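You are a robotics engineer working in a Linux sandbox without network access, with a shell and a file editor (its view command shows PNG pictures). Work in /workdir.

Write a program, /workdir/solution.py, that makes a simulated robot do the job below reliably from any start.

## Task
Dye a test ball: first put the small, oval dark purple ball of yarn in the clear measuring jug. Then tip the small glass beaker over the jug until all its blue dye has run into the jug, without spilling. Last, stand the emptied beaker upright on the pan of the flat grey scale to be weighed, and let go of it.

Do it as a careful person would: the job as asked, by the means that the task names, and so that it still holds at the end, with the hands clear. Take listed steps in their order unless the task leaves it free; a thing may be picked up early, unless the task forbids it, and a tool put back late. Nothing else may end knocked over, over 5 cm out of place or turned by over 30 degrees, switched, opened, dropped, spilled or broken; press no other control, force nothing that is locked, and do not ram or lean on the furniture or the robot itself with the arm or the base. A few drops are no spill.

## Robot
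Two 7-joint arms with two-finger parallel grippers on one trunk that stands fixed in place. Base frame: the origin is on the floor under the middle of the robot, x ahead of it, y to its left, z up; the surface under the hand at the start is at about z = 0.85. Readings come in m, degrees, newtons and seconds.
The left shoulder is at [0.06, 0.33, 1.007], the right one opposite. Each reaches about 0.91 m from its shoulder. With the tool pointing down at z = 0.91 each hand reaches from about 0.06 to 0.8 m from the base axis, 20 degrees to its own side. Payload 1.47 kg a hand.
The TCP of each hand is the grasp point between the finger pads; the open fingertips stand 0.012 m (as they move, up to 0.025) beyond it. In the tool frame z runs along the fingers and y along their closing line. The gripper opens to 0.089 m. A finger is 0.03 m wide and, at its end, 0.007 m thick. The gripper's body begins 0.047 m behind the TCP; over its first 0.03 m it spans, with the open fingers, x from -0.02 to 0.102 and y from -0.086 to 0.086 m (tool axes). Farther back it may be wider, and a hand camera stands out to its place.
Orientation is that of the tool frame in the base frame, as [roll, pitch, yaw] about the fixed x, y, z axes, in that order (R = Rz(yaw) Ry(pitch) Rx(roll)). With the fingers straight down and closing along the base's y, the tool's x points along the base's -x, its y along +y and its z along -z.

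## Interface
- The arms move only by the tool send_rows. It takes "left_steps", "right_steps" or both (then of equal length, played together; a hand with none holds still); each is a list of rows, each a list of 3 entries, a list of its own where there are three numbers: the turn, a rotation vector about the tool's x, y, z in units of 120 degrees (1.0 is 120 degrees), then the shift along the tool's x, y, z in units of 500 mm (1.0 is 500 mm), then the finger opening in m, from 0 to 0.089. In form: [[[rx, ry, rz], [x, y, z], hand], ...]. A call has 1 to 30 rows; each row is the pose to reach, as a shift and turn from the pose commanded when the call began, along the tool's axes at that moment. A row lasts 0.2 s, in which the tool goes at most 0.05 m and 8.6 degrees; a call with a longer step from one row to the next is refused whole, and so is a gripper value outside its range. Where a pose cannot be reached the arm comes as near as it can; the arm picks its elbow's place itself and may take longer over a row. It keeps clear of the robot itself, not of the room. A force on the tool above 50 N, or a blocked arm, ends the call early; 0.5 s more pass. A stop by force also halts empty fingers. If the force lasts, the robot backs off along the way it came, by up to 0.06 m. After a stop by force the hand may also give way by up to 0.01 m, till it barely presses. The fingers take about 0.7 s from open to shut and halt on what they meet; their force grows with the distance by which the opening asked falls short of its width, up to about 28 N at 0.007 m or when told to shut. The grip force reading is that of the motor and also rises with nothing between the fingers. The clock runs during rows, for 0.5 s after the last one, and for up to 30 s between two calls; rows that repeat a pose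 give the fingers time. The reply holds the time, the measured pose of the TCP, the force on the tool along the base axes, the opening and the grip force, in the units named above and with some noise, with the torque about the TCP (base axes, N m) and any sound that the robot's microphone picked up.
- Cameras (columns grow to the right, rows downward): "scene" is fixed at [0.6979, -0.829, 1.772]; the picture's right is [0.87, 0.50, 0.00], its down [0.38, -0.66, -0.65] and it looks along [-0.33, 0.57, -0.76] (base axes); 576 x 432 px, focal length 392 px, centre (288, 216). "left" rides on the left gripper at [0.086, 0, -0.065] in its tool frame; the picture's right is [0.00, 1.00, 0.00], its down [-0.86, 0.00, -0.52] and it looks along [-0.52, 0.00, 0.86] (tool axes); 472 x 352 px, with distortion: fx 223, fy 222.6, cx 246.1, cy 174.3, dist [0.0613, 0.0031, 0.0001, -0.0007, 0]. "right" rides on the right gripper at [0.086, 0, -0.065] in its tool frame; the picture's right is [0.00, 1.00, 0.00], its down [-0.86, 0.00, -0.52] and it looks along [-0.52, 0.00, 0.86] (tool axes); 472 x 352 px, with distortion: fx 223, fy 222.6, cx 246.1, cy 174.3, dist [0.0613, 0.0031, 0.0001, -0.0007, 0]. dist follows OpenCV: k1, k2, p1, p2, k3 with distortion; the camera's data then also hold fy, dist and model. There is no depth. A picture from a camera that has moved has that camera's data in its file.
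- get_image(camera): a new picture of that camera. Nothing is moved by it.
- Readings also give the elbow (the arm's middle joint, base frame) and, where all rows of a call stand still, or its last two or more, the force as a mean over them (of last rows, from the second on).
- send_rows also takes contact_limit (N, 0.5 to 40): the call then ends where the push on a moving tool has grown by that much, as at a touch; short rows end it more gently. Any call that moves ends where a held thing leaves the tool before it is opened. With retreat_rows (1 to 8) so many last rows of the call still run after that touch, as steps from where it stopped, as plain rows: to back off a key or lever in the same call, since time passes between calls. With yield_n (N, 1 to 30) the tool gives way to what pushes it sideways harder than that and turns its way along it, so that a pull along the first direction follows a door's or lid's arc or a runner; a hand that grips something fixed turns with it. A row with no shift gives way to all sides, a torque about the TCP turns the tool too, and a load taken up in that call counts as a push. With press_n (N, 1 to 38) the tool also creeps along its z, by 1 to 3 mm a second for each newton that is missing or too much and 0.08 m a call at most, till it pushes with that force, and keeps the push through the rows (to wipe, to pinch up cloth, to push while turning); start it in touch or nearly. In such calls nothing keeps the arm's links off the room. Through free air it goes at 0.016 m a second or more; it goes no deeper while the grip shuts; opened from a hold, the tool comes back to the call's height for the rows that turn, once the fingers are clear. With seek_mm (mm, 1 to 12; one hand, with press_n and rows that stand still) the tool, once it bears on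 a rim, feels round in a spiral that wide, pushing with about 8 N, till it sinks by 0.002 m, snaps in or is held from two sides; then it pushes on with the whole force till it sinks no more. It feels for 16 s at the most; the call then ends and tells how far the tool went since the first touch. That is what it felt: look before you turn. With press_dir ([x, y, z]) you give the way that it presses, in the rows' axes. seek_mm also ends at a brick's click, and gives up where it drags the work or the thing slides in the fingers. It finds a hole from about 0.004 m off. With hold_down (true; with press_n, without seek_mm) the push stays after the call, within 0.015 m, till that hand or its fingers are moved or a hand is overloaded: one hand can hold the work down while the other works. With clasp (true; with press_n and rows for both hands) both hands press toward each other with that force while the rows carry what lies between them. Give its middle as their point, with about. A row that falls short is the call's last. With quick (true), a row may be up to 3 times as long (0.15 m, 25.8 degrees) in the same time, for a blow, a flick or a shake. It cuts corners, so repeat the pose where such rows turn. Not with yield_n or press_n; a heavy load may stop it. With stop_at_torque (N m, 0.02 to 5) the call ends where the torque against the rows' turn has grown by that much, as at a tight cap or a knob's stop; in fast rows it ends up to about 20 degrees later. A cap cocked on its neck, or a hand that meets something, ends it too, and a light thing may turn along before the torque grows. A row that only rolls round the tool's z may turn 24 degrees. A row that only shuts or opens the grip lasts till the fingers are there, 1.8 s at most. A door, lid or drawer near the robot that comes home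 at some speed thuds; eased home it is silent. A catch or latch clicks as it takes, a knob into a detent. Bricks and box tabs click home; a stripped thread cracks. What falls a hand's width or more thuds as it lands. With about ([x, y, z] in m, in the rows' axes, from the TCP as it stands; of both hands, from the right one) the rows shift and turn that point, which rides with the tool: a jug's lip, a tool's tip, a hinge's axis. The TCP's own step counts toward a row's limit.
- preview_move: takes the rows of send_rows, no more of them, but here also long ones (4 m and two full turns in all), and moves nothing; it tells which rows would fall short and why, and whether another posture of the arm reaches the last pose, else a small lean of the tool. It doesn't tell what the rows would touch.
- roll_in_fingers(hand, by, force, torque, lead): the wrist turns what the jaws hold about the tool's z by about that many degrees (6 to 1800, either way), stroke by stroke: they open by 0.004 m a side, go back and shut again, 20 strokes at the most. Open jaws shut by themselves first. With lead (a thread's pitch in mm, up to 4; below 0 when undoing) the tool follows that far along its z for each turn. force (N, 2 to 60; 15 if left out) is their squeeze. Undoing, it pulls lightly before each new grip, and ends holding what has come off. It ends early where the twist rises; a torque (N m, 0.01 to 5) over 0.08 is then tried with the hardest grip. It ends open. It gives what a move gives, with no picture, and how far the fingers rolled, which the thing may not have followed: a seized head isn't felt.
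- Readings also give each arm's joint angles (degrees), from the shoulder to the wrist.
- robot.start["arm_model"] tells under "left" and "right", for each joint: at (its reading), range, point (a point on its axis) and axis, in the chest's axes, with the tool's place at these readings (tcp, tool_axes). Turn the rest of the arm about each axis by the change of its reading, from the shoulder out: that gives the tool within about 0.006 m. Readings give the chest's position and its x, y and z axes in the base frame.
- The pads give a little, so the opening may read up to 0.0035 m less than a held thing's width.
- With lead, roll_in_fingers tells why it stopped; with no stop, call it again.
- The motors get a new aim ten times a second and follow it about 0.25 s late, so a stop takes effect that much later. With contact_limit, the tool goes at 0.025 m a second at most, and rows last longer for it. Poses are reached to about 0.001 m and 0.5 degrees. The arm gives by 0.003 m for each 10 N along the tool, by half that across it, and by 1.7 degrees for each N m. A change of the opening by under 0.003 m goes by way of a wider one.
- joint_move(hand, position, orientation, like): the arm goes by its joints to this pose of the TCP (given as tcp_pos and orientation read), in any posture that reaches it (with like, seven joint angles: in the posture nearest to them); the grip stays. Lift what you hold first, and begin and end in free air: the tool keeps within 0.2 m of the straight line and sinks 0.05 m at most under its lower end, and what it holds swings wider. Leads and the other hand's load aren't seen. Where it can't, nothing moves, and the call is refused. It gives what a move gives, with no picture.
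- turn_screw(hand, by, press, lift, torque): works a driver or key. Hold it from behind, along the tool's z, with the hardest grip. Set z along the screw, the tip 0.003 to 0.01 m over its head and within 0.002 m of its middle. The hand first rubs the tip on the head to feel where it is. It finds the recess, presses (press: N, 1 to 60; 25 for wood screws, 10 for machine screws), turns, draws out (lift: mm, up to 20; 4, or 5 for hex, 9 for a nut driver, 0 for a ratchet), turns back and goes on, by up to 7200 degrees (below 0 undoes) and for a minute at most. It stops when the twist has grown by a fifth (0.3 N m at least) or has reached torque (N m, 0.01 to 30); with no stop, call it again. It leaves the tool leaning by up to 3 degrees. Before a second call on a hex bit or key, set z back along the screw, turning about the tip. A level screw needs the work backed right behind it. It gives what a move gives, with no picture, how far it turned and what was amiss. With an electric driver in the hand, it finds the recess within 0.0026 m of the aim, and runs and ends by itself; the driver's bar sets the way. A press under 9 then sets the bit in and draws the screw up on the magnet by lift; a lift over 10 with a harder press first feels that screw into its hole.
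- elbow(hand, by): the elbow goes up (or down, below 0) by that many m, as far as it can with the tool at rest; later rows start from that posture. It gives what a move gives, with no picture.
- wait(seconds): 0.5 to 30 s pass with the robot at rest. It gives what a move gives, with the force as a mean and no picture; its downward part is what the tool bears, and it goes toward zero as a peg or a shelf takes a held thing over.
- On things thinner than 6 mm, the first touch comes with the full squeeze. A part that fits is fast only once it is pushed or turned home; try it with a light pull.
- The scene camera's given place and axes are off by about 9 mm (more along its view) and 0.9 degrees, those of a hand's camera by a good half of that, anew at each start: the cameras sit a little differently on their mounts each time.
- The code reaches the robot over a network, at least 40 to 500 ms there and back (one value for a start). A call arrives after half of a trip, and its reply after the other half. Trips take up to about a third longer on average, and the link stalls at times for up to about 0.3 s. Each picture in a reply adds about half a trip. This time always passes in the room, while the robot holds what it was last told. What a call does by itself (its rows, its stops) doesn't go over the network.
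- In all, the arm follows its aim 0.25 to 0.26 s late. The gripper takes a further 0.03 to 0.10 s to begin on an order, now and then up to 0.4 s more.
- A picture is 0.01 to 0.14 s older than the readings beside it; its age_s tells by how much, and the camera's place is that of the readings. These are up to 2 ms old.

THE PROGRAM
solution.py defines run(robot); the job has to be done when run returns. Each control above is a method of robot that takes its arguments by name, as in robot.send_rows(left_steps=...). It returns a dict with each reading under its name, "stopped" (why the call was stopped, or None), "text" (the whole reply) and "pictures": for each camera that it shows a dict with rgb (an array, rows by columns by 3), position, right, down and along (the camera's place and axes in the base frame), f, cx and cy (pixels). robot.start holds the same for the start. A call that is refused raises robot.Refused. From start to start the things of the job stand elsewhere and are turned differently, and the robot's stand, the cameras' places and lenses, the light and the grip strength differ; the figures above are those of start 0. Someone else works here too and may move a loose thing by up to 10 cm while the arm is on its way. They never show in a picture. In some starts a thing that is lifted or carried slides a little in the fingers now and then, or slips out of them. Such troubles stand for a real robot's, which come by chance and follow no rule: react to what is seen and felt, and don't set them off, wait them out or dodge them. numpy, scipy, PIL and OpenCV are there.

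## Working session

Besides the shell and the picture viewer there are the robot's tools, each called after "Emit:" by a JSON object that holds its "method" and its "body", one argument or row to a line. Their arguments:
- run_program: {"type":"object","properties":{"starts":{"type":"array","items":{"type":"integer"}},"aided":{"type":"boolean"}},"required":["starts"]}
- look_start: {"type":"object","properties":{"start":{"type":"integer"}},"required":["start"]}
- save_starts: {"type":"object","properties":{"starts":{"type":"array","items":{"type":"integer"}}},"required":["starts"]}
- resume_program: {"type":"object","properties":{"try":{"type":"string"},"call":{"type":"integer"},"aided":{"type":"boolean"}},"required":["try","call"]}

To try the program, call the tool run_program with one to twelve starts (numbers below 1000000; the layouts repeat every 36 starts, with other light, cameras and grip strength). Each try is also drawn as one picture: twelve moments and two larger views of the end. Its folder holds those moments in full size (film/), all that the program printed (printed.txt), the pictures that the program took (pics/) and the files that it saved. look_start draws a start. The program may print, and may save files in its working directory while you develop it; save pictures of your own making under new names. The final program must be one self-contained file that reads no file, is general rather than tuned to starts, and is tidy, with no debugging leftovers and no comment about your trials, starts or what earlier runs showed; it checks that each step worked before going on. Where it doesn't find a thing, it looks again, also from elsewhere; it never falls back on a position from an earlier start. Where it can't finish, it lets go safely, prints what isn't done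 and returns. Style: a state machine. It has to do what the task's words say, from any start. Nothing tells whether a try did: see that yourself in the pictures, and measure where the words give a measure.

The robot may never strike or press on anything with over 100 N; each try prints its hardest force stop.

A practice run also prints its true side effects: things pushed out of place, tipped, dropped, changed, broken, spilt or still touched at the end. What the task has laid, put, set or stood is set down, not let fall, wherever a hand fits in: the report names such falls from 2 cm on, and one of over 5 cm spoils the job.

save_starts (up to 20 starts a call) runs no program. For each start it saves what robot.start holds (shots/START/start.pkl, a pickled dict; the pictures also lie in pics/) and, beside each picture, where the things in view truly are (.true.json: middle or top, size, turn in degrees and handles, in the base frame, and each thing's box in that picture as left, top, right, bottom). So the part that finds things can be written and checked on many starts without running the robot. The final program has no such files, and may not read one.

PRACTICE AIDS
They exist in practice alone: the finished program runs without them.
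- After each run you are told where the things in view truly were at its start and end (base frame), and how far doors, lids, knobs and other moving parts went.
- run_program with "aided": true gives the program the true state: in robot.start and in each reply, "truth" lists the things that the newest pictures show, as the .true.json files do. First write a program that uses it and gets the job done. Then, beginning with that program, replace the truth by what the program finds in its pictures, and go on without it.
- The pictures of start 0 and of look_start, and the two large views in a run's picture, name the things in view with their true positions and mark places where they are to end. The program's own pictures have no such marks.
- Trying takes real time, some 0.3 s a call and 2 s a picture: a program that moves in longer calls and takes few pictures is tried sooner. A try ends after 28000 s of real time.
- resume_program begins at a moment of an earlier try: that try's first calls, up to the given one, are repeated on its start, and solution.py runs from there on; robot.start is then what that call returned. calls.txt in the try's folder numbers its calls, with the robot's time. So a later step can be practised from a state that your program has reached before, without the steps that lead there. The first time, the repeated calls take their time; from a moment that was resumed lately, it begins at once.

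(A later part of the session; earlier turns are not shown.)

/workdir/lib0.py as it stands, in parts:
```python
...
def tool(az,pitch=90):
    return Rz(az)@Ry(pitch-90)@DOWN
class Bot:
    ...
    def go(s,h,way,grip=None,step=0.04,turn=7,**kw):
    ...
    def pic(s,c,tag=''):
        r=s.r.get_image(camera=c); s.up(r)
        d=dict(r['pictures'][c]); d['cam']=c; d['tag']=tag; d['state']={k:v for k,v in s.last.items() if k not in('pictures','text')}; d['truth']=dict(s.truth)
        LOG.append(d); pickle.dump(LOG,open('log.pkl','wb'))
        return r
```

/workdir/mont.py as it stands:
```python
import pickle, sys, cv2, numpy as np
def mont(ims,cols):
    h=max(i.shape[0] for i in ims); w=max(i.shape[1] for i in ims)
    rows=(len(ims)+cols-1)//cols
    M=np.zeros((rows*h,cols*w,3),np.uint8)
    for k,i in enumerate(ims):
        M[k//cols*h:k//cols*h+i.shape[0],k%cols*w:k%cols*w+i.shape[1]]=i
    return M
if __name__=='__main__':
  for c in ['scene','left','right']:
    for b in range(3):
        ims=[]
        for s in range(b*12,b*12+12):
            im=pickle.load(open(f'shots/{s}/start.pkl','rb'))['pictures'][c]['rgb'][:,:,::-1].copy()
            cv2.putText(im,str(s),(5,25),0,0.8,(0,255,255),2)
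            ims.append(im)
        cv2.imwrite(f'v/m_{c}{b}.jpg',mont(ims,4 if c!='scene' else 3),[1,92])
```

View /workdir/v/z.jpg

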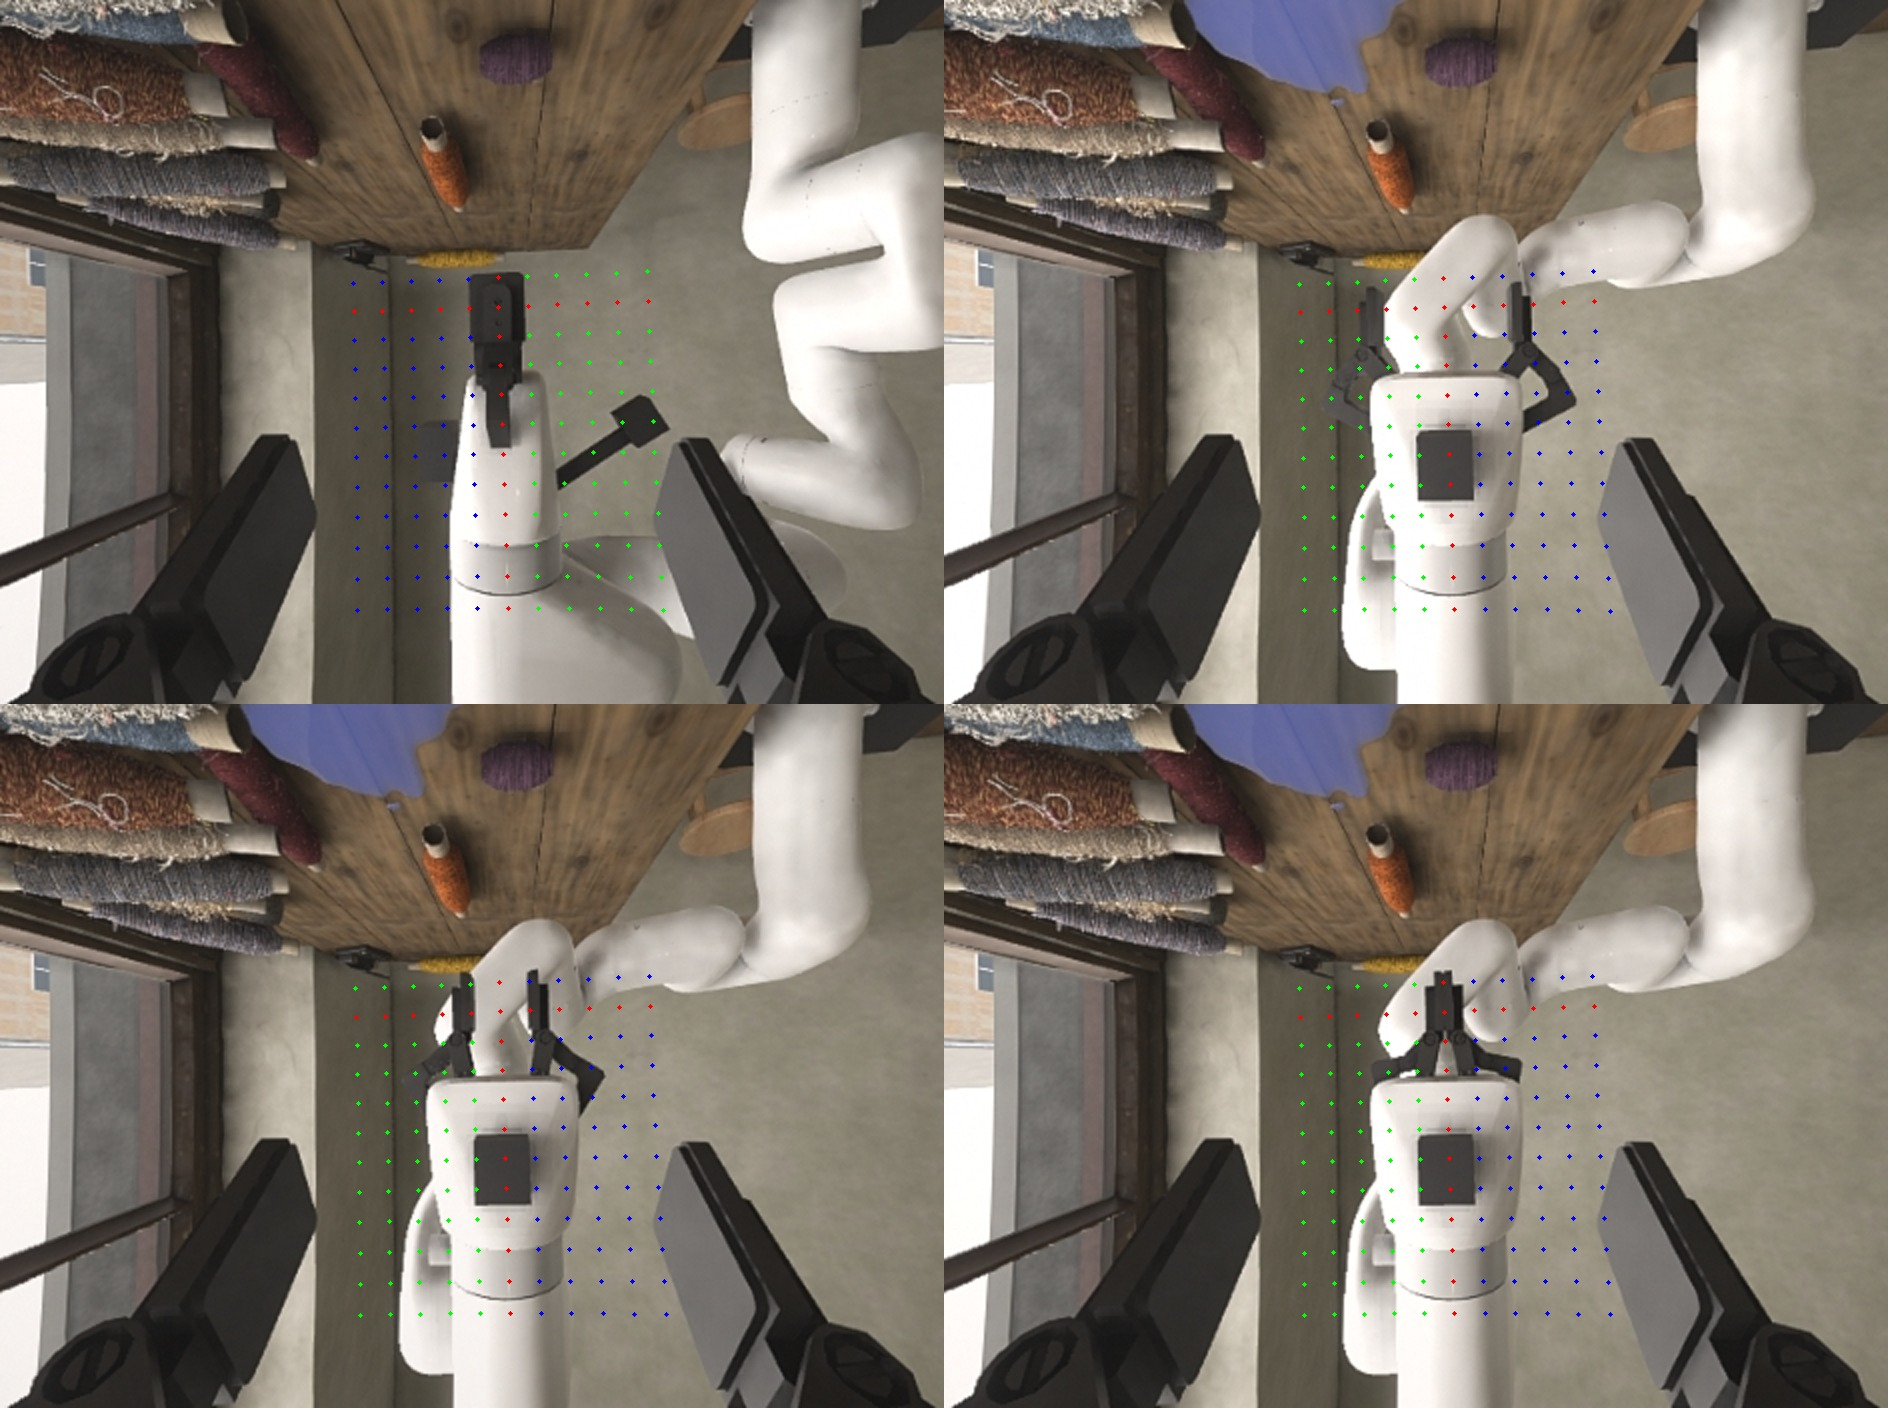

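```bash
cd /workdir; cat > kin.py <<'E'
import numpy as np, cv2
def rot(v): return cv2.Rodrigues(np.asarray(v,float))[0]
class Arm:
    def __init__(s,start,h):
        m=start['arm_model'][h]
        A=np.array(start['chest axes']); c=np.array(start['chest position'])
        s.at=np.radians(m['at']); s.range=np.radians(m['range'])
        s.point=np.array(m['point'])@A+c; s.axis=np.array(m['axis'])@A
        s.axis/=np.linalg.norm(s.axis,axis=1)[:,None]
        s.tcp=np.array(m['tcp'])@A+c; s.R=(np.array(m['tool_axes'])@A).T
    def fk(s,q):
        R=np.eye(3);t=np.zeros(3);P=[];X=[]
        for p,a,d in zip(s.point,s.axis,q-s.at):
            P.append(R@p+t);X.append(R@a)
            r=rot(a*d); t=t+R@(p-r@p); R=R@r
        return R@s.tcp+t,R@s.R,np.array(P),np.array(X)
    def ik(s,q,p,R,n=4):
        for i in range(n):
            t,r,P,X=s.fk(q)
            e=np.r_[p-t,0.3*cv2.Rodrigues(R@r.T)[0].ravel()]
            J=np.vstack([np.cross(X,t-P).T,0.3*X.T])
            b=np.zeros(7); b[2]=np.clip(-q[2]*0.5,-.03,.03)*(i==0)
            q=q+b+J.T@np.linalg.solve(J@J.T+1e-4*np.eye(6),e-J@b)
        return q,np.linalg.norm(e)
E
cat > k1.py <<'E'
import pickle,numpy as np
from kin import *
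from lib0 import tool
np.set_printoptions(precision=0,suppress=True,linewidth=200)
for s in range(0,36,2):
    d=pickle.load(open(f'shots/{s}/start.pkl','rb'))
    p=d['pictures']['right']
    print(s,np.array(d['left_joint angles']),np.array(d['right_joint angles']),p['f'],p['fy'],p['cx'],p['cy'],list(p['dist'][:2].round(4).tolist()))
d=pickle.load(open(f'shots/0/start.pkl','rb'))
A=Arm(d,'right')
def track(q,a,b):
    for t in np.linspace(0,1,40):
        c=a+(b-a)*t; q,e=A.ik(q,c[:3],tool(c[3],c[4]))
    return q,e
a=np.array([*d['right_tcp_pos'],0,90.]); h=np.array([.42,-.33,1.15,-180,90])
q0,e=track(A.at,a,h); print(np.degrees(q0),e)
for r in (0.17,0.3,0.45,0.55,0.66):
  for az in (-180,-135,-90,-60,-45,-30,-15):
    m=np.array([.06+np.clip(r,.3,.5),-.33,1.1,az,90]); q,e=track(q0,h,m)
    q,e=track(q,m,np.array([.06+r,-.33,.925,az,40]))
    print(r,az,np.degrees(q),'%.4f'%e)
E
python3 k1.py
```

```text
0 [  37.    6.   18.   57.   -2.  117. -126.] [  58.  -28.  -11.   78.   -7.  129. -136.] 223.0 222.6 246.1 174.3 [0.0613, 0.0031]
2 [  47.  -15.   -5.   72.   -2.  123. -139.] [  41.  -14.    2.   79.    0.  115. -137.] 223.0 222.6 246.1 174.3 [0.0613, 0.0031]
4 [  40.  -15.    3.   85.    1.  110. -137.] [  72.  -28.  -27.   82.  -14.  123. -140.] 223.0 222.6 246.1 174.3 [0.0613, 0.0031]
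6 [  51.  -11.  -15.   81.   -3.  110. -144.] [  64.  -16.  -24.   84.   -7.  110. -142.] 223.0 222.6 246.1 174.3 [0.0613, 0.0031]
8 [  54.   10.   -8.   39.    2.  131. -133.] [  79.  -34.  -27.   83.  -18.  126. -135.] 223.0 222.6 246.1 174.3 [0.0613, 0.0031]
10 [  41.  -12.    1.   72.    0.  120. -138.] [  42.   -9.   -7.   80.   -1.  110. -145.] 223.0 222.6 246.1 174.3 [0.0613, 0.0031]
12 [  52.  -14.  -16.   84.   -4.  110. -145.] [  74.  -28.  -29.   91.  -14.  113. -138.] 223.0 222.6 246.1 174.3 [0.0613, 0.0031]
14 [  46.  -10.  -10.   80.   -2.  110. -145.] [  74.  -32.  -28.   93.  -16.  115. -137.] 223.0 222.6 246.1 174.3 [0.0613, 0.0031]
16 [  66.  -22.  -25.   88.  -10.  112. -141.] [  46.  -10.  -10.   80.   -2.  110. -145.] 223.0 222.6 246.1 174.3 [0.0613, 0.0031]
18 [  66.  -15.  -26.   83.   -7.  110. -142.] [  69.  -19.  -27.   86.   -9.  111. -141.] 223.0 222.6 246.1 174.3 [0.0613, 0.0031]
20 [  29.   24.   15.   37.   -7.  120. -140.] [  55.  -26.  -10.   82.   -5.  124. -137.] 223.0 222.6 246.1 174.3 [0.0613, 0.0031]
22 [  44.   -9.   -8.   79.   -1.  110. -145.] [  50.  -20.   -7.   81.   -3.  119. -138.] 223.0 222.6 246.1 174.3 [0.0613, 0.0031]
24 [  42.  -13.    1.   80.    0.  114. -137.] [  66.  -19.  -26.   86.   -9.  111. -141.] 223.0 222.6 246.1 174.3 [0.0613, 0.0031]
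26 [  35.  -13.   -2.   83.   -0.  110. -148.] [  64.  -16.  -24.   84.   -7.  110. -142.] 223.0 222.6 246.1 174.3 [0.0613, 0.0031]
28 [  38.  -16.    4.   86.    1.  110. -137.] [  50.  -20.   -8.   75.   -3.  126. -139.] 223.0 222.6 246.1 174.3 [0.0613, 0.0031]
30 [  35.  -14.   -3.   84.   -1.  110. -148.] [  74.  -21.  -30.   87.  -11.  112. -139.] 223.0 222.6 246.1 174.3 [0.0613, 0.0031]
32 [  53.  -13.  -16.   83.   -4.  110. -144.] [  44.  -16.   -2.   76.   -1.  120. -138.] 223.0 222.6 246.1 174.3 [0.0613, 0.0031]
34 [  42.  -15.    2.   86.    0.  110. -136.] [  71.  -23.  -28.   88.  -12.  112. -140.] 223.0 222.6 246.1 174.3 [0.0613, 0.0031]
[ -2. -20.   2. 107.   1.  93.  -1.] 5.327368431937112e-10
0.17 -180 [  0. -10.  -0. 141.   0. 100.   0.] 0.0000
0.17 -135 [ 23. -16.   2. 146. -16.  97. -16.] 0.0000
0.17 -90 [ 28. -37.  20. 163. -24.  88. -41.] 0.0000
0.17 -60 [ 36. -70.  34. 178. -17.  84. -71.] 0.0000
0.17 -45 [ 51. -93.  39. 185. -11.  91. -88.] 0.0000
0.17 -30 [  80. -123.   52.  192.   -8.  113. -104.] 0.0000
0.17 -15 [ 137. -141.   80.  194.  -18.  145. -117.] 0.0000
0.3 -180 [  0.  13.   0. 113.   0. 104.   0.] 0.0000
0.3 -135 [ 17.   7.   1. 122. -21.  97. -21.] 0.0000
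0.3 -90 [ 25. -12.   6. 145. -41.  81. -40.] 0.0000
0.3 -60 [ 13. -34.  19. 164. -48.  59. -61.] 0.0000
0.3 -45 [  7. -50.  22. 175. -47.  42. -78.] 0.0000
0.3 -30 [   2.  -64.   19.  185.  -40.   26. -103.] 0.0000
0.3 -15 [  -1.  -75.    9.  193.  -26.   16. -137.] 0.0000
0.45 -180 [  0.  44.   0.  65.   0. 121.   0.] 0.0000
0.45 -135 [ 14.  33.  -0.  84. -24. 106. -29.] 0.0000
0.45 -90 [ 21.  12.   0. 118. -47.  79. -47.] 0.0000
0.45 -60 [ 17.  -3.   2. 138. -65.  56. -57.] 0.0000
0.45 -45 [ 11. -10.   3. 146. -76.  42. -62.] 0.0000
0.45 -30 [ -5. -14.   9. 150. -91.  24. -64.] 0.0000
0.45 -15 [ -74.  -36.   65.  160.  -51.  -25. -105.] 0.0000
0.55 -180 [ -0.  56.   0.  46.  -0. 127.   0.] 0.0738
0.55 -135 [ 14.  70.  -4.  22. -28. 128. -43.] 0.0008
0.55 -90 [ 19.  28.  -1.  95. -47.  81. -54.] 0.0000
0.55 -60 [ 15.  13.  -0. 119. -65.  55. -62.] 0.0000
0.55 -45 [ 11.   7.  -0. 127. -76.  41. -65.] 0.0000
0.55 -30 [  4.   4.   0. 131. -90.  25. -67.] 0.0000
0.55 -15 [  -4.    4.    1.  130. -111.   10.  -61.] 0.0000
0.66 -180 [-487. -144. -124.  296.  523.  -78. -170.] 1.0669
0.66 -135 [ -48.  150.  -29. -164.   10.  206.  -43.] 0.1560
0.66 -90 [ 17.  53.  -2.  56. -46.  89. -66.] 0.0000
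0.66 -60 [ 14.  31.  -2.  93. -60.  56. -71.] 0.0000
0.66 -45 [ 11.  25.  -2. 103. -69.  40. -75.] 0.0000
0.66 -30 [  7.  22.  -4. 109. -79.  24. -78.] 0.0000
0.66 -15 [ 15.  23. -22. 109. -87.   2. -80.] 0.0000
```

```bash
cd /workdir; cat lib0.py > solution.py; cat >> solution.py <<'E'
def run(robot):
    b=Bot(robot)
    T=b.truth
    def jug():
        t=T['measuring jug']; a=np.radians(t['yaw']); return np.array(t['centre'][:2])-0.015*np.array([np.cos(a),np.sin(a)])
    def lin(a,c,n): return [np.array(a,float)+(np.array(c,float)-a)*t for t in np.linspace(0,1,n+1)[1:]]
    cur={h:np.array([*b.cmd[h][0],0,90.]) for h in b.cmd}
    def mv(h,c,step=0.035,turn=7,**kw):
        c=np.array(c,float)
        n=int(max(1,np.ceil(np.linalg.norm((c-cur[h])[:3])/step),np.ceil(np.linalg.norm((c-cur[h])[3:])/turn)))
        r=b.go(h,[(v[:3],tool(v[3],v[4])) for v in lin(cur[h],c,n)],turn=8,**kw); cur[h]=c; cur[h][:3]=b.cmd[h][0]
        if 'sound' in r['text'] or 'heard' in r['text']: print(r['text'])
        return r
    def w():
        r=robot.wait(seconds=1); print('wait',{k:v for k,v in r.items() if 'force' in k or 'torque' in k})
    mv('left',[0.38,0.2,1.2,180,121]); mv('right',[0.42,-0.25,1.2,-180,121])
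    for c in('left','right','scene'): b.pic(c,'survey')
    x,y,z=T['damson yarn ball']['centre']
    mv('left',[x,y,1.02,180,90],grip=0.07); b.pic('left','ball')
    x,y,z=T['damson yarn ball']['centre']
    mv('left',[x,y,0.886,180,90]); b.pic('left','ball')
    mv('left',cur['left'],grip=0.0); w()
    mv('left',[x,y,1.1,180,90]); w(); b.pic('left','held')
    mv('left',[*jug(),1.1,150,90]); b.pic('left','jug')
    mv('left',[*jug(),1.02,150,90]); b.pic('left','jug')
    mv('left',[*jug(),0.975,150,90],contact_limit=3); b.pic('left','jug'); b.pic('scene')
    r=mv('left',cur['left'],grip=0.055); print(r['text'])
    mv('left',[*jug(),1.1,150,90]); b.pic('left','in')
    mv('left',[0.42,0.33,1.2,150,110])
    x,y,z=T['dye beaker']['centre']
    az=-250; d=np.array([np.cos(np.radians(az)),np.sin(np.radians(az))])
    mv('right',[x,y,1.1,az,90]); b.pic('right','beaker')
    x,y,z=T['dye beaker']['centre']
    g=np.array([x,y])-0.005*d
    mv('right',[*(g-0.07*d),0.985,az,40]); b.pic('right','beaker')
    x,y,z=T['dye beaker']['centre']
    g=np.array([x,y])-0.005*d
    mv('right',[*g,0.922,az,40],contact_limit=3); b.pic('right','beaker'); w()
    mv('right',cur['right'],grip=0.0); w(); b.pic('right','held')
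    mv('right',[*g,1.1,az,40],step=0.015); w(); b.pic('right','held')
    b.pic('left','jug')
    J=jug()
    def at(al):
        a=np.radians(al); ax=np.array([np.sin(a),np.cos(a)]); r=np.array([np.cos(a),-np.sin(a)])
        off=0.023*ax+0.0405*r
        lip=np.array([-0.02,np.interp(al,[0,45,70,90],[1.12,1.05,1.025,1.015])])
        t=lip-off
        return [*(J+t[0]*d),t[1],az,40+al]
    mv('right',at(0),step=0.02); b.pic('right','held')
    for al in (45,60,70,80,90,100,115):
        mv('right',at(al),turn=4 if al==45 else 1.5); 
        for c in('right','left','scene'): b.pic(c,'pour%d'%al)
        w()
    for al in (90,70,45): mv('right',at(al))
    mv('right',[*cur['right'][:2],1.15,az,90])
    mv('right',[0.5,-0.3,1.15,-70,90]); b.pic('right','scale')
    x,y,z=T['yarn scale pan']['top']
    mv('right',[x,y,0.99,-70,40]); b.pic('right','scale'); w()
    mv('right',[x,y,0.955,-70,40])
    r=mv('right',[x,y,0.93,-70,40],contact_limit=3,step=0.003); w()
    mv('right',cur['right'],grip=0.089); b.pic('right','set')
    mv('right',cur['right']+np.r_[-0.08*tool(-70,40)[:,2],0,0]); 
    mv('right',[x-0.05,y+0.05,1.15,-70,100]); b.pic('right','set'); b.pic('scene')
E
```

```text
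(no output)
```

Emit:
{"method": "run_program", "body": {
  "starts": [8],
  "aided": true
}}

```text
start 8: the program ran to its end; ended at 108 s after 94 calls; force stops 0; side effects: none; picture: runs/004_start8/film.png
truly, at the start (base frame, m): damson yarn ball middle [0.434, 0.23, 0.869], turned -90.0 degrees; measuring jug middle [0.341, 0.015, 0.922], turned 19.0 degrees; dye beaker middle [0.353, -0.263, 0.897], turned 34.0 degrees; yarn scale pan top [0.658, -0.449, 0.868], turned -86.0 degrees
truly, at the end (base frame, m): damson yarn ball middle [0.334, 0.031, 0.882], turned 60.0 degrees; measuring jug middle [0.341, 0.015, 0.922], turned 19.0 degrees; dye beaker middle [0.661, -0.453, 0.915], turned -145.0 degrees; yarn scale pan top [0.658, -0.449, 0.868], turned -86.0 degrees; yarn scale middle [0.64, -0.45, 0.859], turned -86.0 degrees; yarn scale tare button middle [0.558, -0.511, 0.869], slid to -0.0 (shut 0.0, open 0.002); lint roller drum middle [0.658, -0.599, 0.876], turned to -0.0 degrees (shut 0.0, open 360.0); lint roller middle [0.602, -0.599, 0.876], turned 0.0 degrees; rust yarn cop middle [0.535, 0.475, 0.876], turned 83.0 degrees; stapler arm middle [0.761, -0.65, 0.891], turned to -0.0 degrees (shut 0.0, open 9.0); stapler middle [0.76, -0.65, 0.866], turned 10.0 degrees; bottle yarn ball middle [0.937, -0.463, 0.895], turned 30.0 degrees; charcoal marl yarn cop middle [0.806, -0.11, 0.925], turned 80.0 degrees; maroon yarn cop middle [0.699, 0.277, 0.873], turned -6.0 degrees; moss yarn ball middle [0.844, -0.156, 0.879], turned -172.0 degrees; denim heather yarn cop middle [0.705, -0.065, 0.875], turned -70.0 degrees
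truly, parts that move: yarn scale tare button slides from 0 (shut) to 2 (open) mm: -0 at the start, -0 to -0 on the way, -0 at the end; lint roller drum turns from 0 (shut) to 360 (open) degrees: -0 at the start, -0 to -0 on the way, -0 at the end; stapler arm turns from 0 (shut) to 9 (open) degrees: -0 at the start, -0 to -0 on the way, -0 at the end
]
wait {'left_force': [0.2, -0.4, 0.1], 'left_mean force': [0.14, -0.13, 0.16], 'left_wrist_torque': [0.0, -0.01, -0.03], 'left_finger_force': 0.1, 'right_force': [-0.4, -1.0, -1.1], 'right_mean force': [0.06, -0.02, -0.68], 'right_wrist_torque': [0.02, 0.0, -0.02], 'right_finger_force': 26.5}
right t 99.0 [ 0.658  -0.4485  0.9551] err 0.0005 0.30 [10.4, 19.5, -9.3, 106.0, -59.2, 53.6, -71.4] F [0.5, 0.2, -0.7] [-0.01, 0.01, 0.02] w 0.0715 26.8 None []
right t 101.0 [ 0.6583 -0.4488  0.9405] err 0.0105 0.30 [10.3, 20.8, -9.5, 106.4, -59.9, 52.5, -69.8] F [0.3, 0.0, -0.5] [0.02, 0.04, -0.01] w 0.0715 26.6 stopped in row 7 (right hand): the force on the tool changed by as much as was asked; the commanded pose now lies on the row's line, as far along as the tool got []
t: 101.0
left_tcp_pos: [0.4198, 0.3297, 1.1996]
left_orientation: [-179.9, -19.9, -30.1]
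left_force: [-0.3, -0.3, 0.2]
left_wrist_torque: [0.02, 0.03, 0.0]
left_grip_width: 0.0552
left_finger_force: 0.0
left_joint angles: [15.4, -33.6, -14.3, 113.7, 1.3, 81.3, -27.9]
left_elbow: [-0.0524, 0.3748, 1.2791]
right_tcp_pos: [0.6583, -0.4488, 0.9405]
right_orientation: [179.9, 50.1, 110.2]
right_force: [0.3, 0.0, -0.5]
right_wrist_torque: [0.02, 0.04, -0.01]
right_grip_width: 0.0715
right_finger_force: 26.6
right_joint angles: [10.3, 20.8, -9.5, 106.4, -59.9, 52.5, -69.8]
right_elbow: [0.2127, -0.3132, 1.2649]
right joints allow a turn about the tool's z of: [250.0, -100.0]
chest position: [0.0001, -0.0, 1.0069]
chest axes: [[1.0, 0.0, 0.0], [0.0, 1.0, 0.0], [0.0, 0.0, 1.0]]
stopped in row 7 (right hand): the force on the tool changed by as much as was asked; the commanded pose now lies on the row's line, as far along as the tool got
wait {'left_force': [-0.6, 0.1, -0.4], 'left_mean force': [-0.1, 0.01, 0.14], 'left_wrist_torque': [-0.03, -0.01, -0.01], 'left_finger_force': 0.0, 'right_force': [0.5, -0.8, -1.5], 'right_mean force': [0.38, 0.12, -0.12], 'right_wrist_torque': [0.04, 0.02, -0.04], 'right_finger_force': 26.2}
right t 103.8 [ 0.6582 -0.4489  0.9403] err 0.0002 0.32 [10.4, 21.0, -9.5, 106.1, -59.6, 53.0, -69.7] F [0.3, 0.1, 0.1] [-0.02, 0.01, 0.0] w 0.0887 0.1 None []
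right t 105.0 [ 0.6373 -0.3911  0.991 ] err 0.0009 0.30 [15.2, 14.5, -6.1, 106.5, -56.0, 62.6, -71.3] F [0.2, -0.1, -2.0] [-0.01, 0.0, 0.01] w 0.0887 0.0 None []
right t 107.5 [ 0.6085 -0.3993  1.1504] err 0.0007 0.22 [-9.4, 28.1, -3.9, 47.8, 11.0, 109.2, -119.7] F [-0.8, 0.1, -0.1] [-0.01, -0.03, -0.01] w 0.0887 0.0 None []
```

View /workdir/runs/004_start8/film.png

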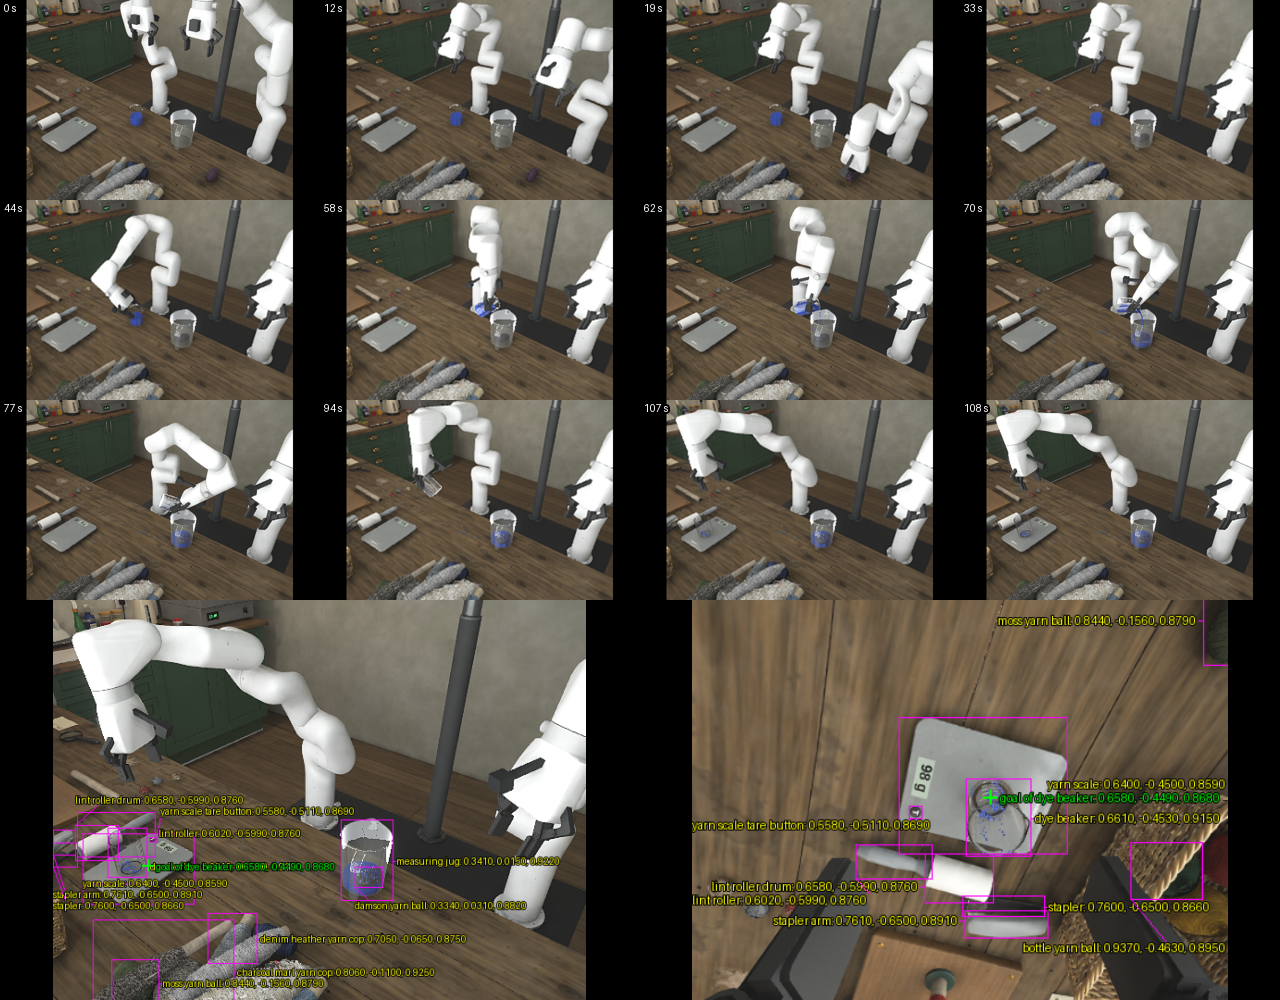

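```bash
cd /workdir; grep -vE '^(left_|right_|chest|t:)' runs/004_start8/printed.txt | sed -E "s/'(left|right)_force': \[[^]]*\], //g; s/'(left|right)_finger_force': [0-9.]*//g; s/_wrist_torque/T/g; s/_mean force/F/g; s/ F \[.*\] w / w /" | cut -c1-200
cat > z3.py <<'E'
import pickle,cv2,numpy as np,sys
from mont import mont
L=pickle.load(open(sys.argv[1]+'/log.pkl','rb'))
ims=[];ims2=[]
for i,d in enumerate(L):
    im=d['rgb'][:352,:472,::-1].copy() if d['cam']!='scene' else cv2.resize(d['rgb'][:,:,::-1],(472,352))
    cv2.putText(im,f"{i} {d['cam']} {d['tag']}",(5,20),0,0.6,(0,255,255),2)
    (ims2 if d['tag'].startswith('pour') else ims).append(im)
cv2.imwrite('v/z.jpg',mont(ims,4),[1,90])
cv2.imwrite('v/z2.jpg',mont([m for k,m in enumerate(ims2) if k%3!=2],4),[1,90])
E
python3 z3.py runs/004_start8
```

```text
left t 5.9 [0.3792 0.2013 1.1997] err 0.0016 0.20 [10.7, -45.7, 11.6, 126.6, -2.4, 69.2, 21.4] w 0.0889 0.0 None []
right t 11.9 [ 0.4197 -0.2508  1.1997] err 0.0009 0.26 [16.4, -41.3, 0.7, 125.5, -8.9, 66.0, 18.5] w 0.0888 0.0 None []
left t 13.8 [0.4332 0.2298 1.0206] err 0.0010 0.28 [9.4, -17.7, 4.8, 126.1, 1.7, 71.6, 13.3] w 0.0701 0.0 None []
left t 15.2 [0.4338 0.2292 0.8852] err 0.0011 0.24 [9.3, -9.1, 5.6, 141.2, 1.4, 47.9, 13.7] w 0.0701 0.0 None []
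left t 17.0 [0.4336 0.2294 0.8853] err 0.0010 0.22 [9.3, -9.2, 5.6, 141.4, 1.4, 47.8, 13.8] w 0.0244 26.4 None []
wait {'leftF': [-0.02, -0.02, 0.07], 'leftT': [-0.03, -0.02, 0.02], , 'rightF': [0.0, 0.02, -0.01], 'rightT': [0.04, 0.0, -0.04], }
left t 20.4 [0.4333 0.2301 1.1001] err 0.0007 0.17 [8.9, -17.5, 5.0, 112.9, 1.6, 84.6, 13.3] w 0.0244 25.8 None []
wait {'leftF': [-0.02, -0.03, -0.06], 'leftT': [-0.01, -0.01, 0.05], , 'rightF': [0.11, -0.13, 0.05], 'rightT': [0.01, -0.02, -0.03], }
left t 24.0 [0.3265 0.0103 1.0998] err 0.0004 0.20 [23.5, -13.1, 23.2, 107.7, 5.1, 84.2, 15.6] w 0.0244 26.0 None []
left t 25.2 [0.3268 0.0098 1.0215] err 0.0015 0.24 [23.8, -13.2, 23.9, 120.6, 5.6, 71.3, 15.5] w 0.0244 26.0 None []
left t 27.6 [0.3268 0.0104 0.9748] err 0.0003 0.14 [23.9, -11.4, 24.6, 126.7, 5.3, 63.8, 15.8] w 0.0244 25.8 None []
left t 28.9 [0.3268 0.0104 0.9746] err 0.0005 0.14 [23.9, -11.4, 24.6, 126.7, 5.3, 63.7, 15.8] w 0.0552 0.0 None []
left joints allow a turn about the tool's z of: [190.0, -160.0]
left t 30.4 [0.3268 0.0111 1.1   ] err 0.0010 0.17 [23.3, -13.2, 23.2, 107.8, 5.2, 84.3, 15.5] w 0.0552 0.1 None []
left t 33.1 [0.4195 0.3294 1.1999] err 0.0008 0.20 [15.5, -33.6, -14.3, 113.7, 1.4, 81.4, -28.0] w 0.0552 0.1 None []
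right t 35.8 [ 0.3529 -0.2633  1.1006] err 0.0007 0.17 [-2.5, -34.7, 10.5, 125.4, 5.9, 88.9, 76.2] w 0.0888 0.1 None []
right t 38.0 [ 0.3779 -0.3337  0.9853] err 0.0008 0.40 [-5.9, -4.7, -19.6, 125.9, 31.5, 96.7, 37.6] w 0.0888 0.1 None []
right t 42.4 [ 0.3557 -0.2672  0.922 ] err 0.0011 0.28 [-2.0, -7.7, -14.5, 140.5, 36.7, 82.9, 37.2] w 0.0888 0.0 None []
wait {'leftF': [-0.1, 0.0, 0.21], 'leftT': [-0.01, 0.0, -0.02], , 'rightF': [0.15, -0.01, 0.06], 'rightT': [0.03, 0.0, 0.0], }
right t 45.7 [ 0.3555 -0.2673  0.9225] err 0.0010 0.34 [-2.0, -7.8, -14.6, 140.5, 36.7, 83.0, 37.1] w 0.072 27.7 None []
wait {'leftF': [-0.04, -0.05, 0.24], 'leftT': [-0.01, 0.02, 0.0], , 'rightF': [-0.23, -0.17, -0.02], 'rightT': [0.03, -0.04, 0.03], }
right t 50.2 [ 0.3543 -0.268   1.1005] err 0.0007 0.33 [-2.7, -18.8, -14.5, 122.2, 35.6, 105.8, 55.1] w 0.072 27.4 None []
wait {'leftF': [-0.09, -0.01, -0.11], 'leftT': [-0.03, 0.02, 0.0], , 'rightF': [-0.12, 0.03, -2.26], 'rightT': [0.01, 0.01, -0.01], }
right t 54.9 [ 0.3479 -0.046   1.0975] err 0.0010 0.29 [10.6, -21.1, 6.4, 128.1, 52.7, 82.1, 74.1] w 0.0715 27.6 None []
right t 57.9 [ 0.3494 -0.051   1.062 ] err 0.0006 0.14 [8.3, -19.2, 28.0, 118.6, 14.0, 77.5, 102.1] w 0.0715 27.1 None []
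wait {'leftF': [-0.11, 0.0, -0.16], 'leftT': [0.01, -0.01, 0.01], , 'rightF': [0.23, -0.14, -2.53], 'rightT': [0.07, 0.03, 0.0], }
right t 62.2 [ 0.3477 -0.0463  1.0582] err 0.0005 0.14 [7.5, -14.0, 37.2, 113.2, -0.6, 82.1, 113.8] w 0.0715 27.7 None []
wait {'leftF': [-0.1, 0.01, -0.16], 'leftT': [0.02, 0.01, -0.01], , 'rightF': [0.04, -0.14, -2.22], 'rightT': [0.04, 0.05, 0.0], }
right t 65.9 [ 0.346  -0.0414  1.0556] err 0.0008 0.28 [7.9, -7.9, 44.0, 108.6, -11.7, 87.8, 122.9] w 0.0715 27.5 None []
wait {'leftF': [0.05, -0.01, -0.15], 'leftT': [-0.03, -0.03, 0.0], , 'rightF': [-0.02, -0.1, -1.79], 'rightT': [0.04, 0.02, 0.0], }
right t 69.6 [ 0.3438 -0.0361  1.0566] err 0.0009 0.22 [10.5, -0.1, 49.3, 103.5, -22.6, 96.1, 131.3] w 0.0715 27.2 None []
wait {'leftF': [-0.05, 0.03, -0.09], 'leftT': [0.02, -0.03, -0.01], , 'rightF': [-0.06, 0.0, -1.27], 'rightT': [0.03, 0.02, -0.01], }
right t 73.3 [ 0.3415 -0.0297  1.0559] err 0.0007 0.10 [17.0, 10.1, 51.8, 97.8, -33.7, 107.2, 139.5] w 0.0715 27.1 None []
wait {'leftF': [-0.06, -0.21, -0.04], 'leftT': [-0.01, 0.04, 0.03], , 'rightF': [0.07, 0.17, -0.88], 'rightT': [0.05, 0.01, 0.01], }
right t 77.1 [ 0.3394 -0.0232  1.0583] err 0.0007 0.33 [26.2, 19.4, 50.4, 91.5, -42.5, 119.2, 144.8] w 0.0715 26.2 None []
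wait {'leftF': [-0.1, -0.06, 0.03], 'leftT': [0.0, 0.02, 0.0], , 'rightF': [-0.08, -0.11, -0.89], 'rightT': [0.04, -0.01, -0.02], }
right t 81.4 [ 0.3349 -0.0124  1.061 ] err 0.0005 0.26 [38.7, 30.3, 45.7, 83.8, -52.5, 133.8, 147.4] w 0.0715 26.8 None []
wait {'leftF': [0.18, 0.03, 0.07], 'leftT': [0.01, 0.02, -0.03], , 'rightF': [-0.06, -0.05, -0.78], 'rightT': [-0.01, -0.04, 0.01], }
right t 84.7 [ 0.3423 -0.0301  1.055 ] err 0.0009 0.23 [18.3, 9.6, 50.2, 98.1, -33.4, 106.7, 139.4] w 0.0715 26.7 None []
right t 85.8 [ 0.3457 -0.0414  1.0543] err 0.0011 0.20 [8.9, -8.2, 42.9, 109.2, -11.5, 87.4, 122.4] w 0.0715 26.6 None []
right t 87.2 [ 0.3491 -0.0504  1.0622] err 0.0005 0.31 [5.7, -19.8, 30.1, 118.7, 14.9, 77.5, 101.2] w 0.0715 26.7 None []
right t 88.3 [ 0.3489 -0.0524  1.1487] err 0.0020 0.10 [4.5, -16.0, 32.0, 100.6, 8.5, 92.9, 106.0] w 0.0715 27.3 None []
right t 94.0 [ 0.5006 -0.3008  1.1496] err 0.0011 0.35 [10.3, -5.2, -6.0, 92.6, -0.6, 92.3, -105.5] w 0.0715 26.8 None []
right t 96.4 [ 0.6582 -0.448   0.9899] err 0.0010 0.22 [10.5, 16.9, -8.9, 104.2, -57.0, 56.4, -75.6] w 0.0715 26.4 None []
wait {'leftF': [0.14, -0.13, 0.16], 'leftT': [0.0, -0.01, -0.03], , 'rightF': [0.06, -0.02, -0.68], 'rightT': [0.02, 0.0, -0.02], }
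right t 99.0 [ 0.658  -0.4485  0.9551] err 0.0005 0.30 [10.4, 19.5, -9.3, 106.0, -59.2, 53.6, -71.4] w 0.0715 26.8 None []
right t 101.0 [ 0.6583 -0.4488  0.9405] err 0.0105 0.30 [10.3, 20.8, -9.5, 106.4, -59.9, 52.5, -69.8] w 0.0715 26.6 stopped in row 7 (right hand): the force on the tool changed by as much as was asked
right joints allow a turn about the tool's z of: [250.0, -100.0]
stopped in row 7 (right hand): the force on the tool changed by as much as was asked; the commanded pose now lies on the row's line, as far along as the tool got
wait {'leftF': [-0.1, 0.01, 0.14], 'leftT': [-0.03, -0.01, -0.01], , 'rightF': [0.38, 0.12, -0.12], 'rightT': [0.04, 0.02, -0.04], }
right t 103.8 [ 0.6582 -0.4489  0.9403] err 0.0002 0.32 [10.4, 21.0, -9.5, 106.1, -59.6, 53.0, -69.7] w 0.0887 0.1 None []
right t 105.0 [ 0.6373 -0.3911  0.991 ] err 0.0009 0.30 [15.2, 14.5, -6.1, 106.5, -56.0, 62.6, -71.3] w 0.0887 0.0 None []
right t 107.5 [ 0.6085 -0.3993  1.1504] err 0.0007 0.22 [-9.4, 28.1, -3.9, 47.8, 11.0, 109.2, -119.7] w 0.0887 0.0 None []
```

View /workdir/v/z.jpg

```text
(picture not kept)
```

View /workdir/v/z2.jpg

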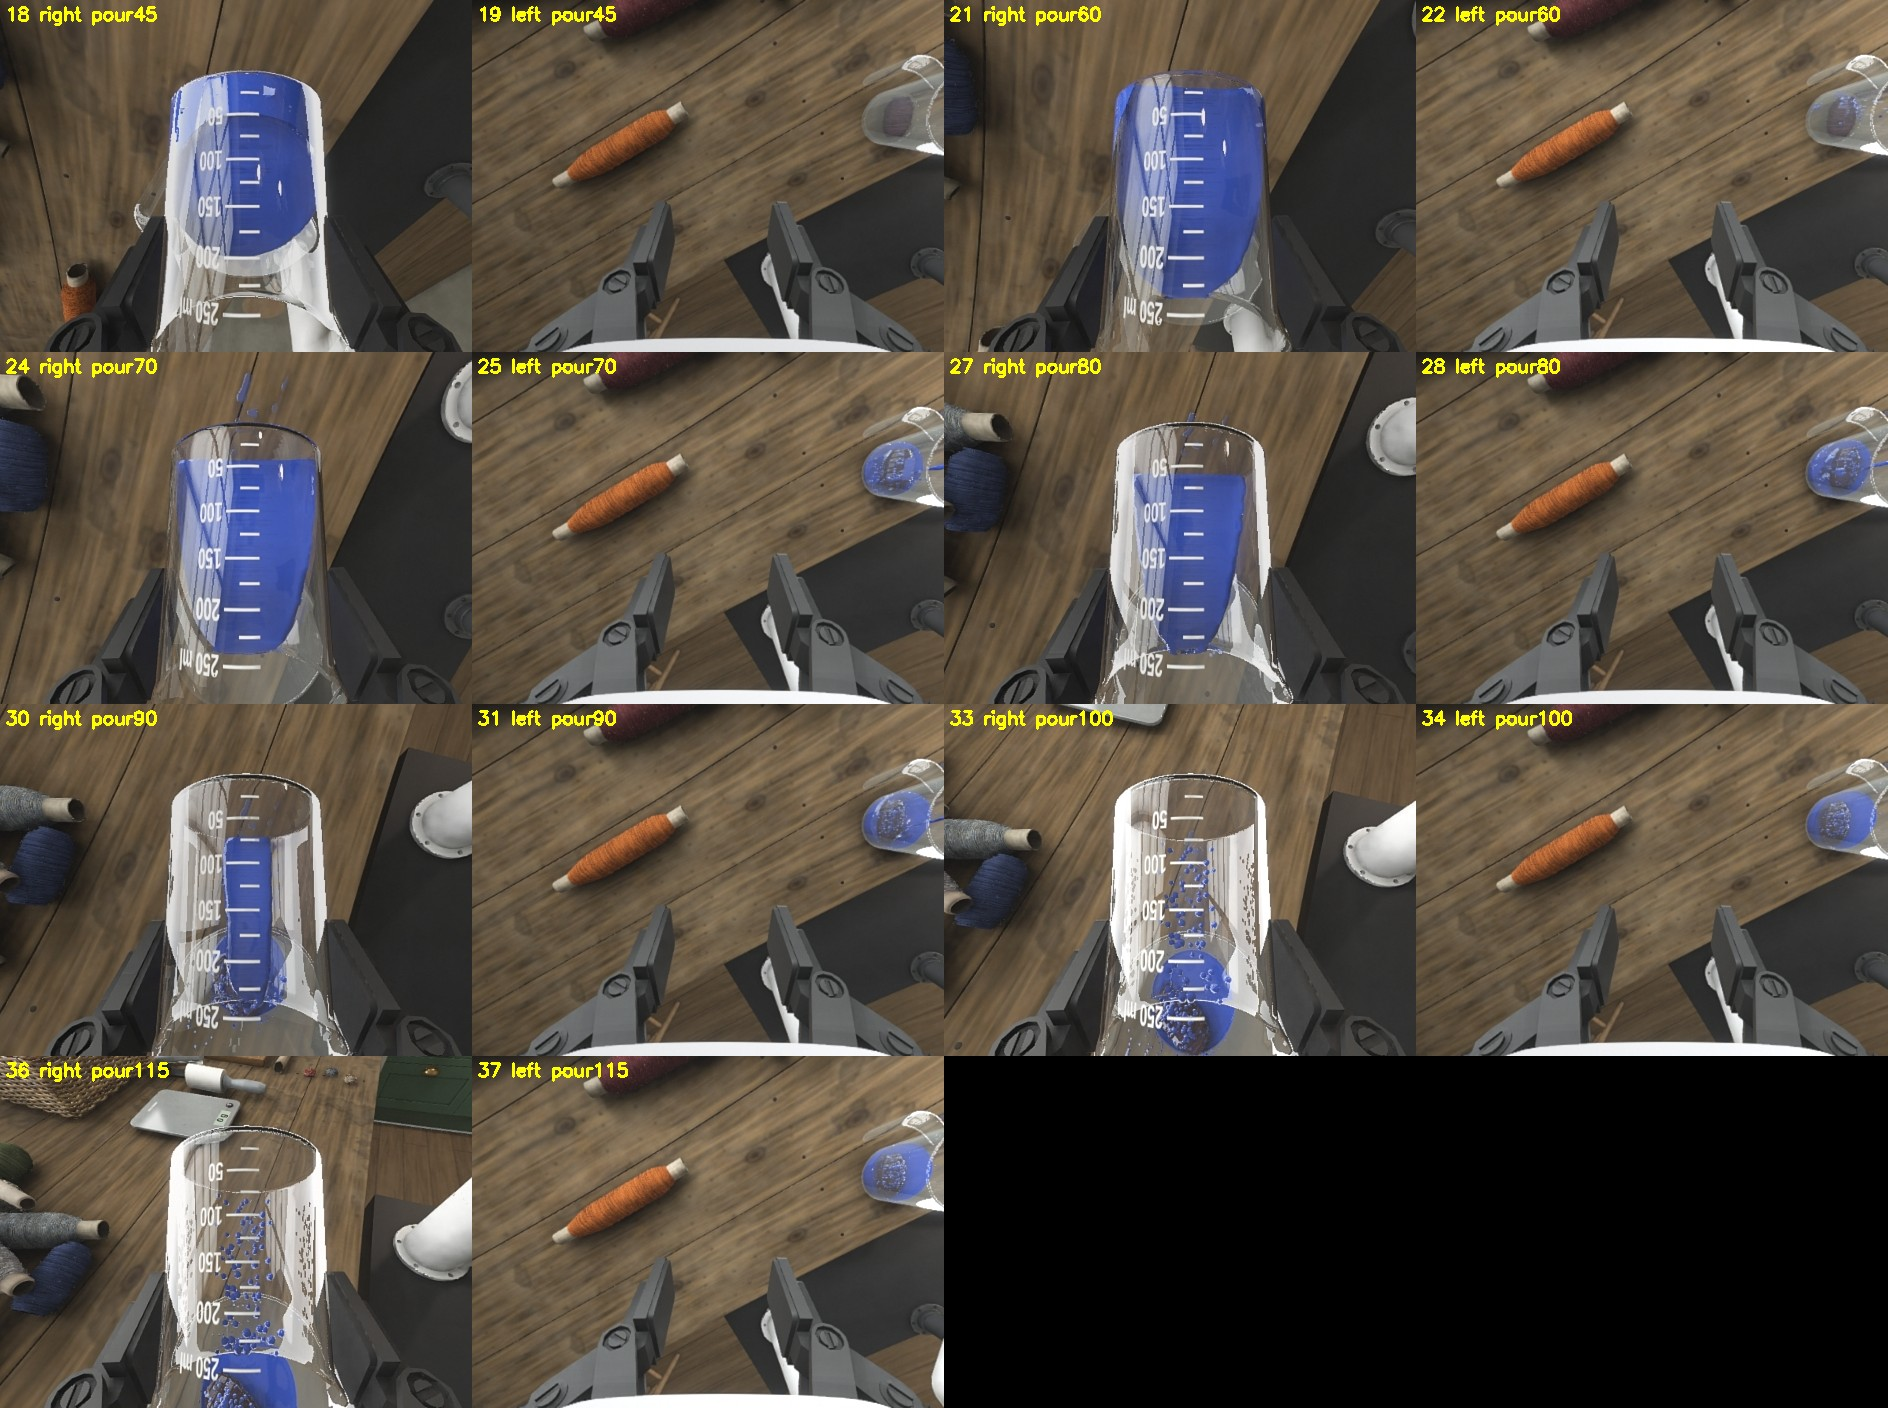

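Emit:
{"method": "save_starts", "body": {
  "starts": [44,80,116,152,188,224,260,296]
}}

```text
shots/44: start.pkl, pics/000_scene.true.json, pics/000_right.true.json, pics/000_left.true.json
shots/80: start.pkl, pics/000_scene.true.json, pics/000_right.true.json, pics/000_left.true.json
shots/116: start.pkl, pics/000_scene.true.json, pics/000_right.true.json, pics/000_left.true.json
shots/152: start.pkl, pics/000_scene.true.json, pics/000_right.true.json, pics/000_left.true.json
shots/188: start.pkl, pics/000_scene.true.json, pics/000_right.true.json, pics/000_left.true.json
shots/224: start.pkl, pics/000_scene.true.json, pics/000_right.true.json, pics/000_left.true.json
shots/260: start.pkl, pics/000_scene.true.json, pics/000_right.true.json, pics/000_left.true.json
shots/296: start.pkl, pics/000_scene.true.json, pics/000_right.true.json, pics/000_left.true.json
```

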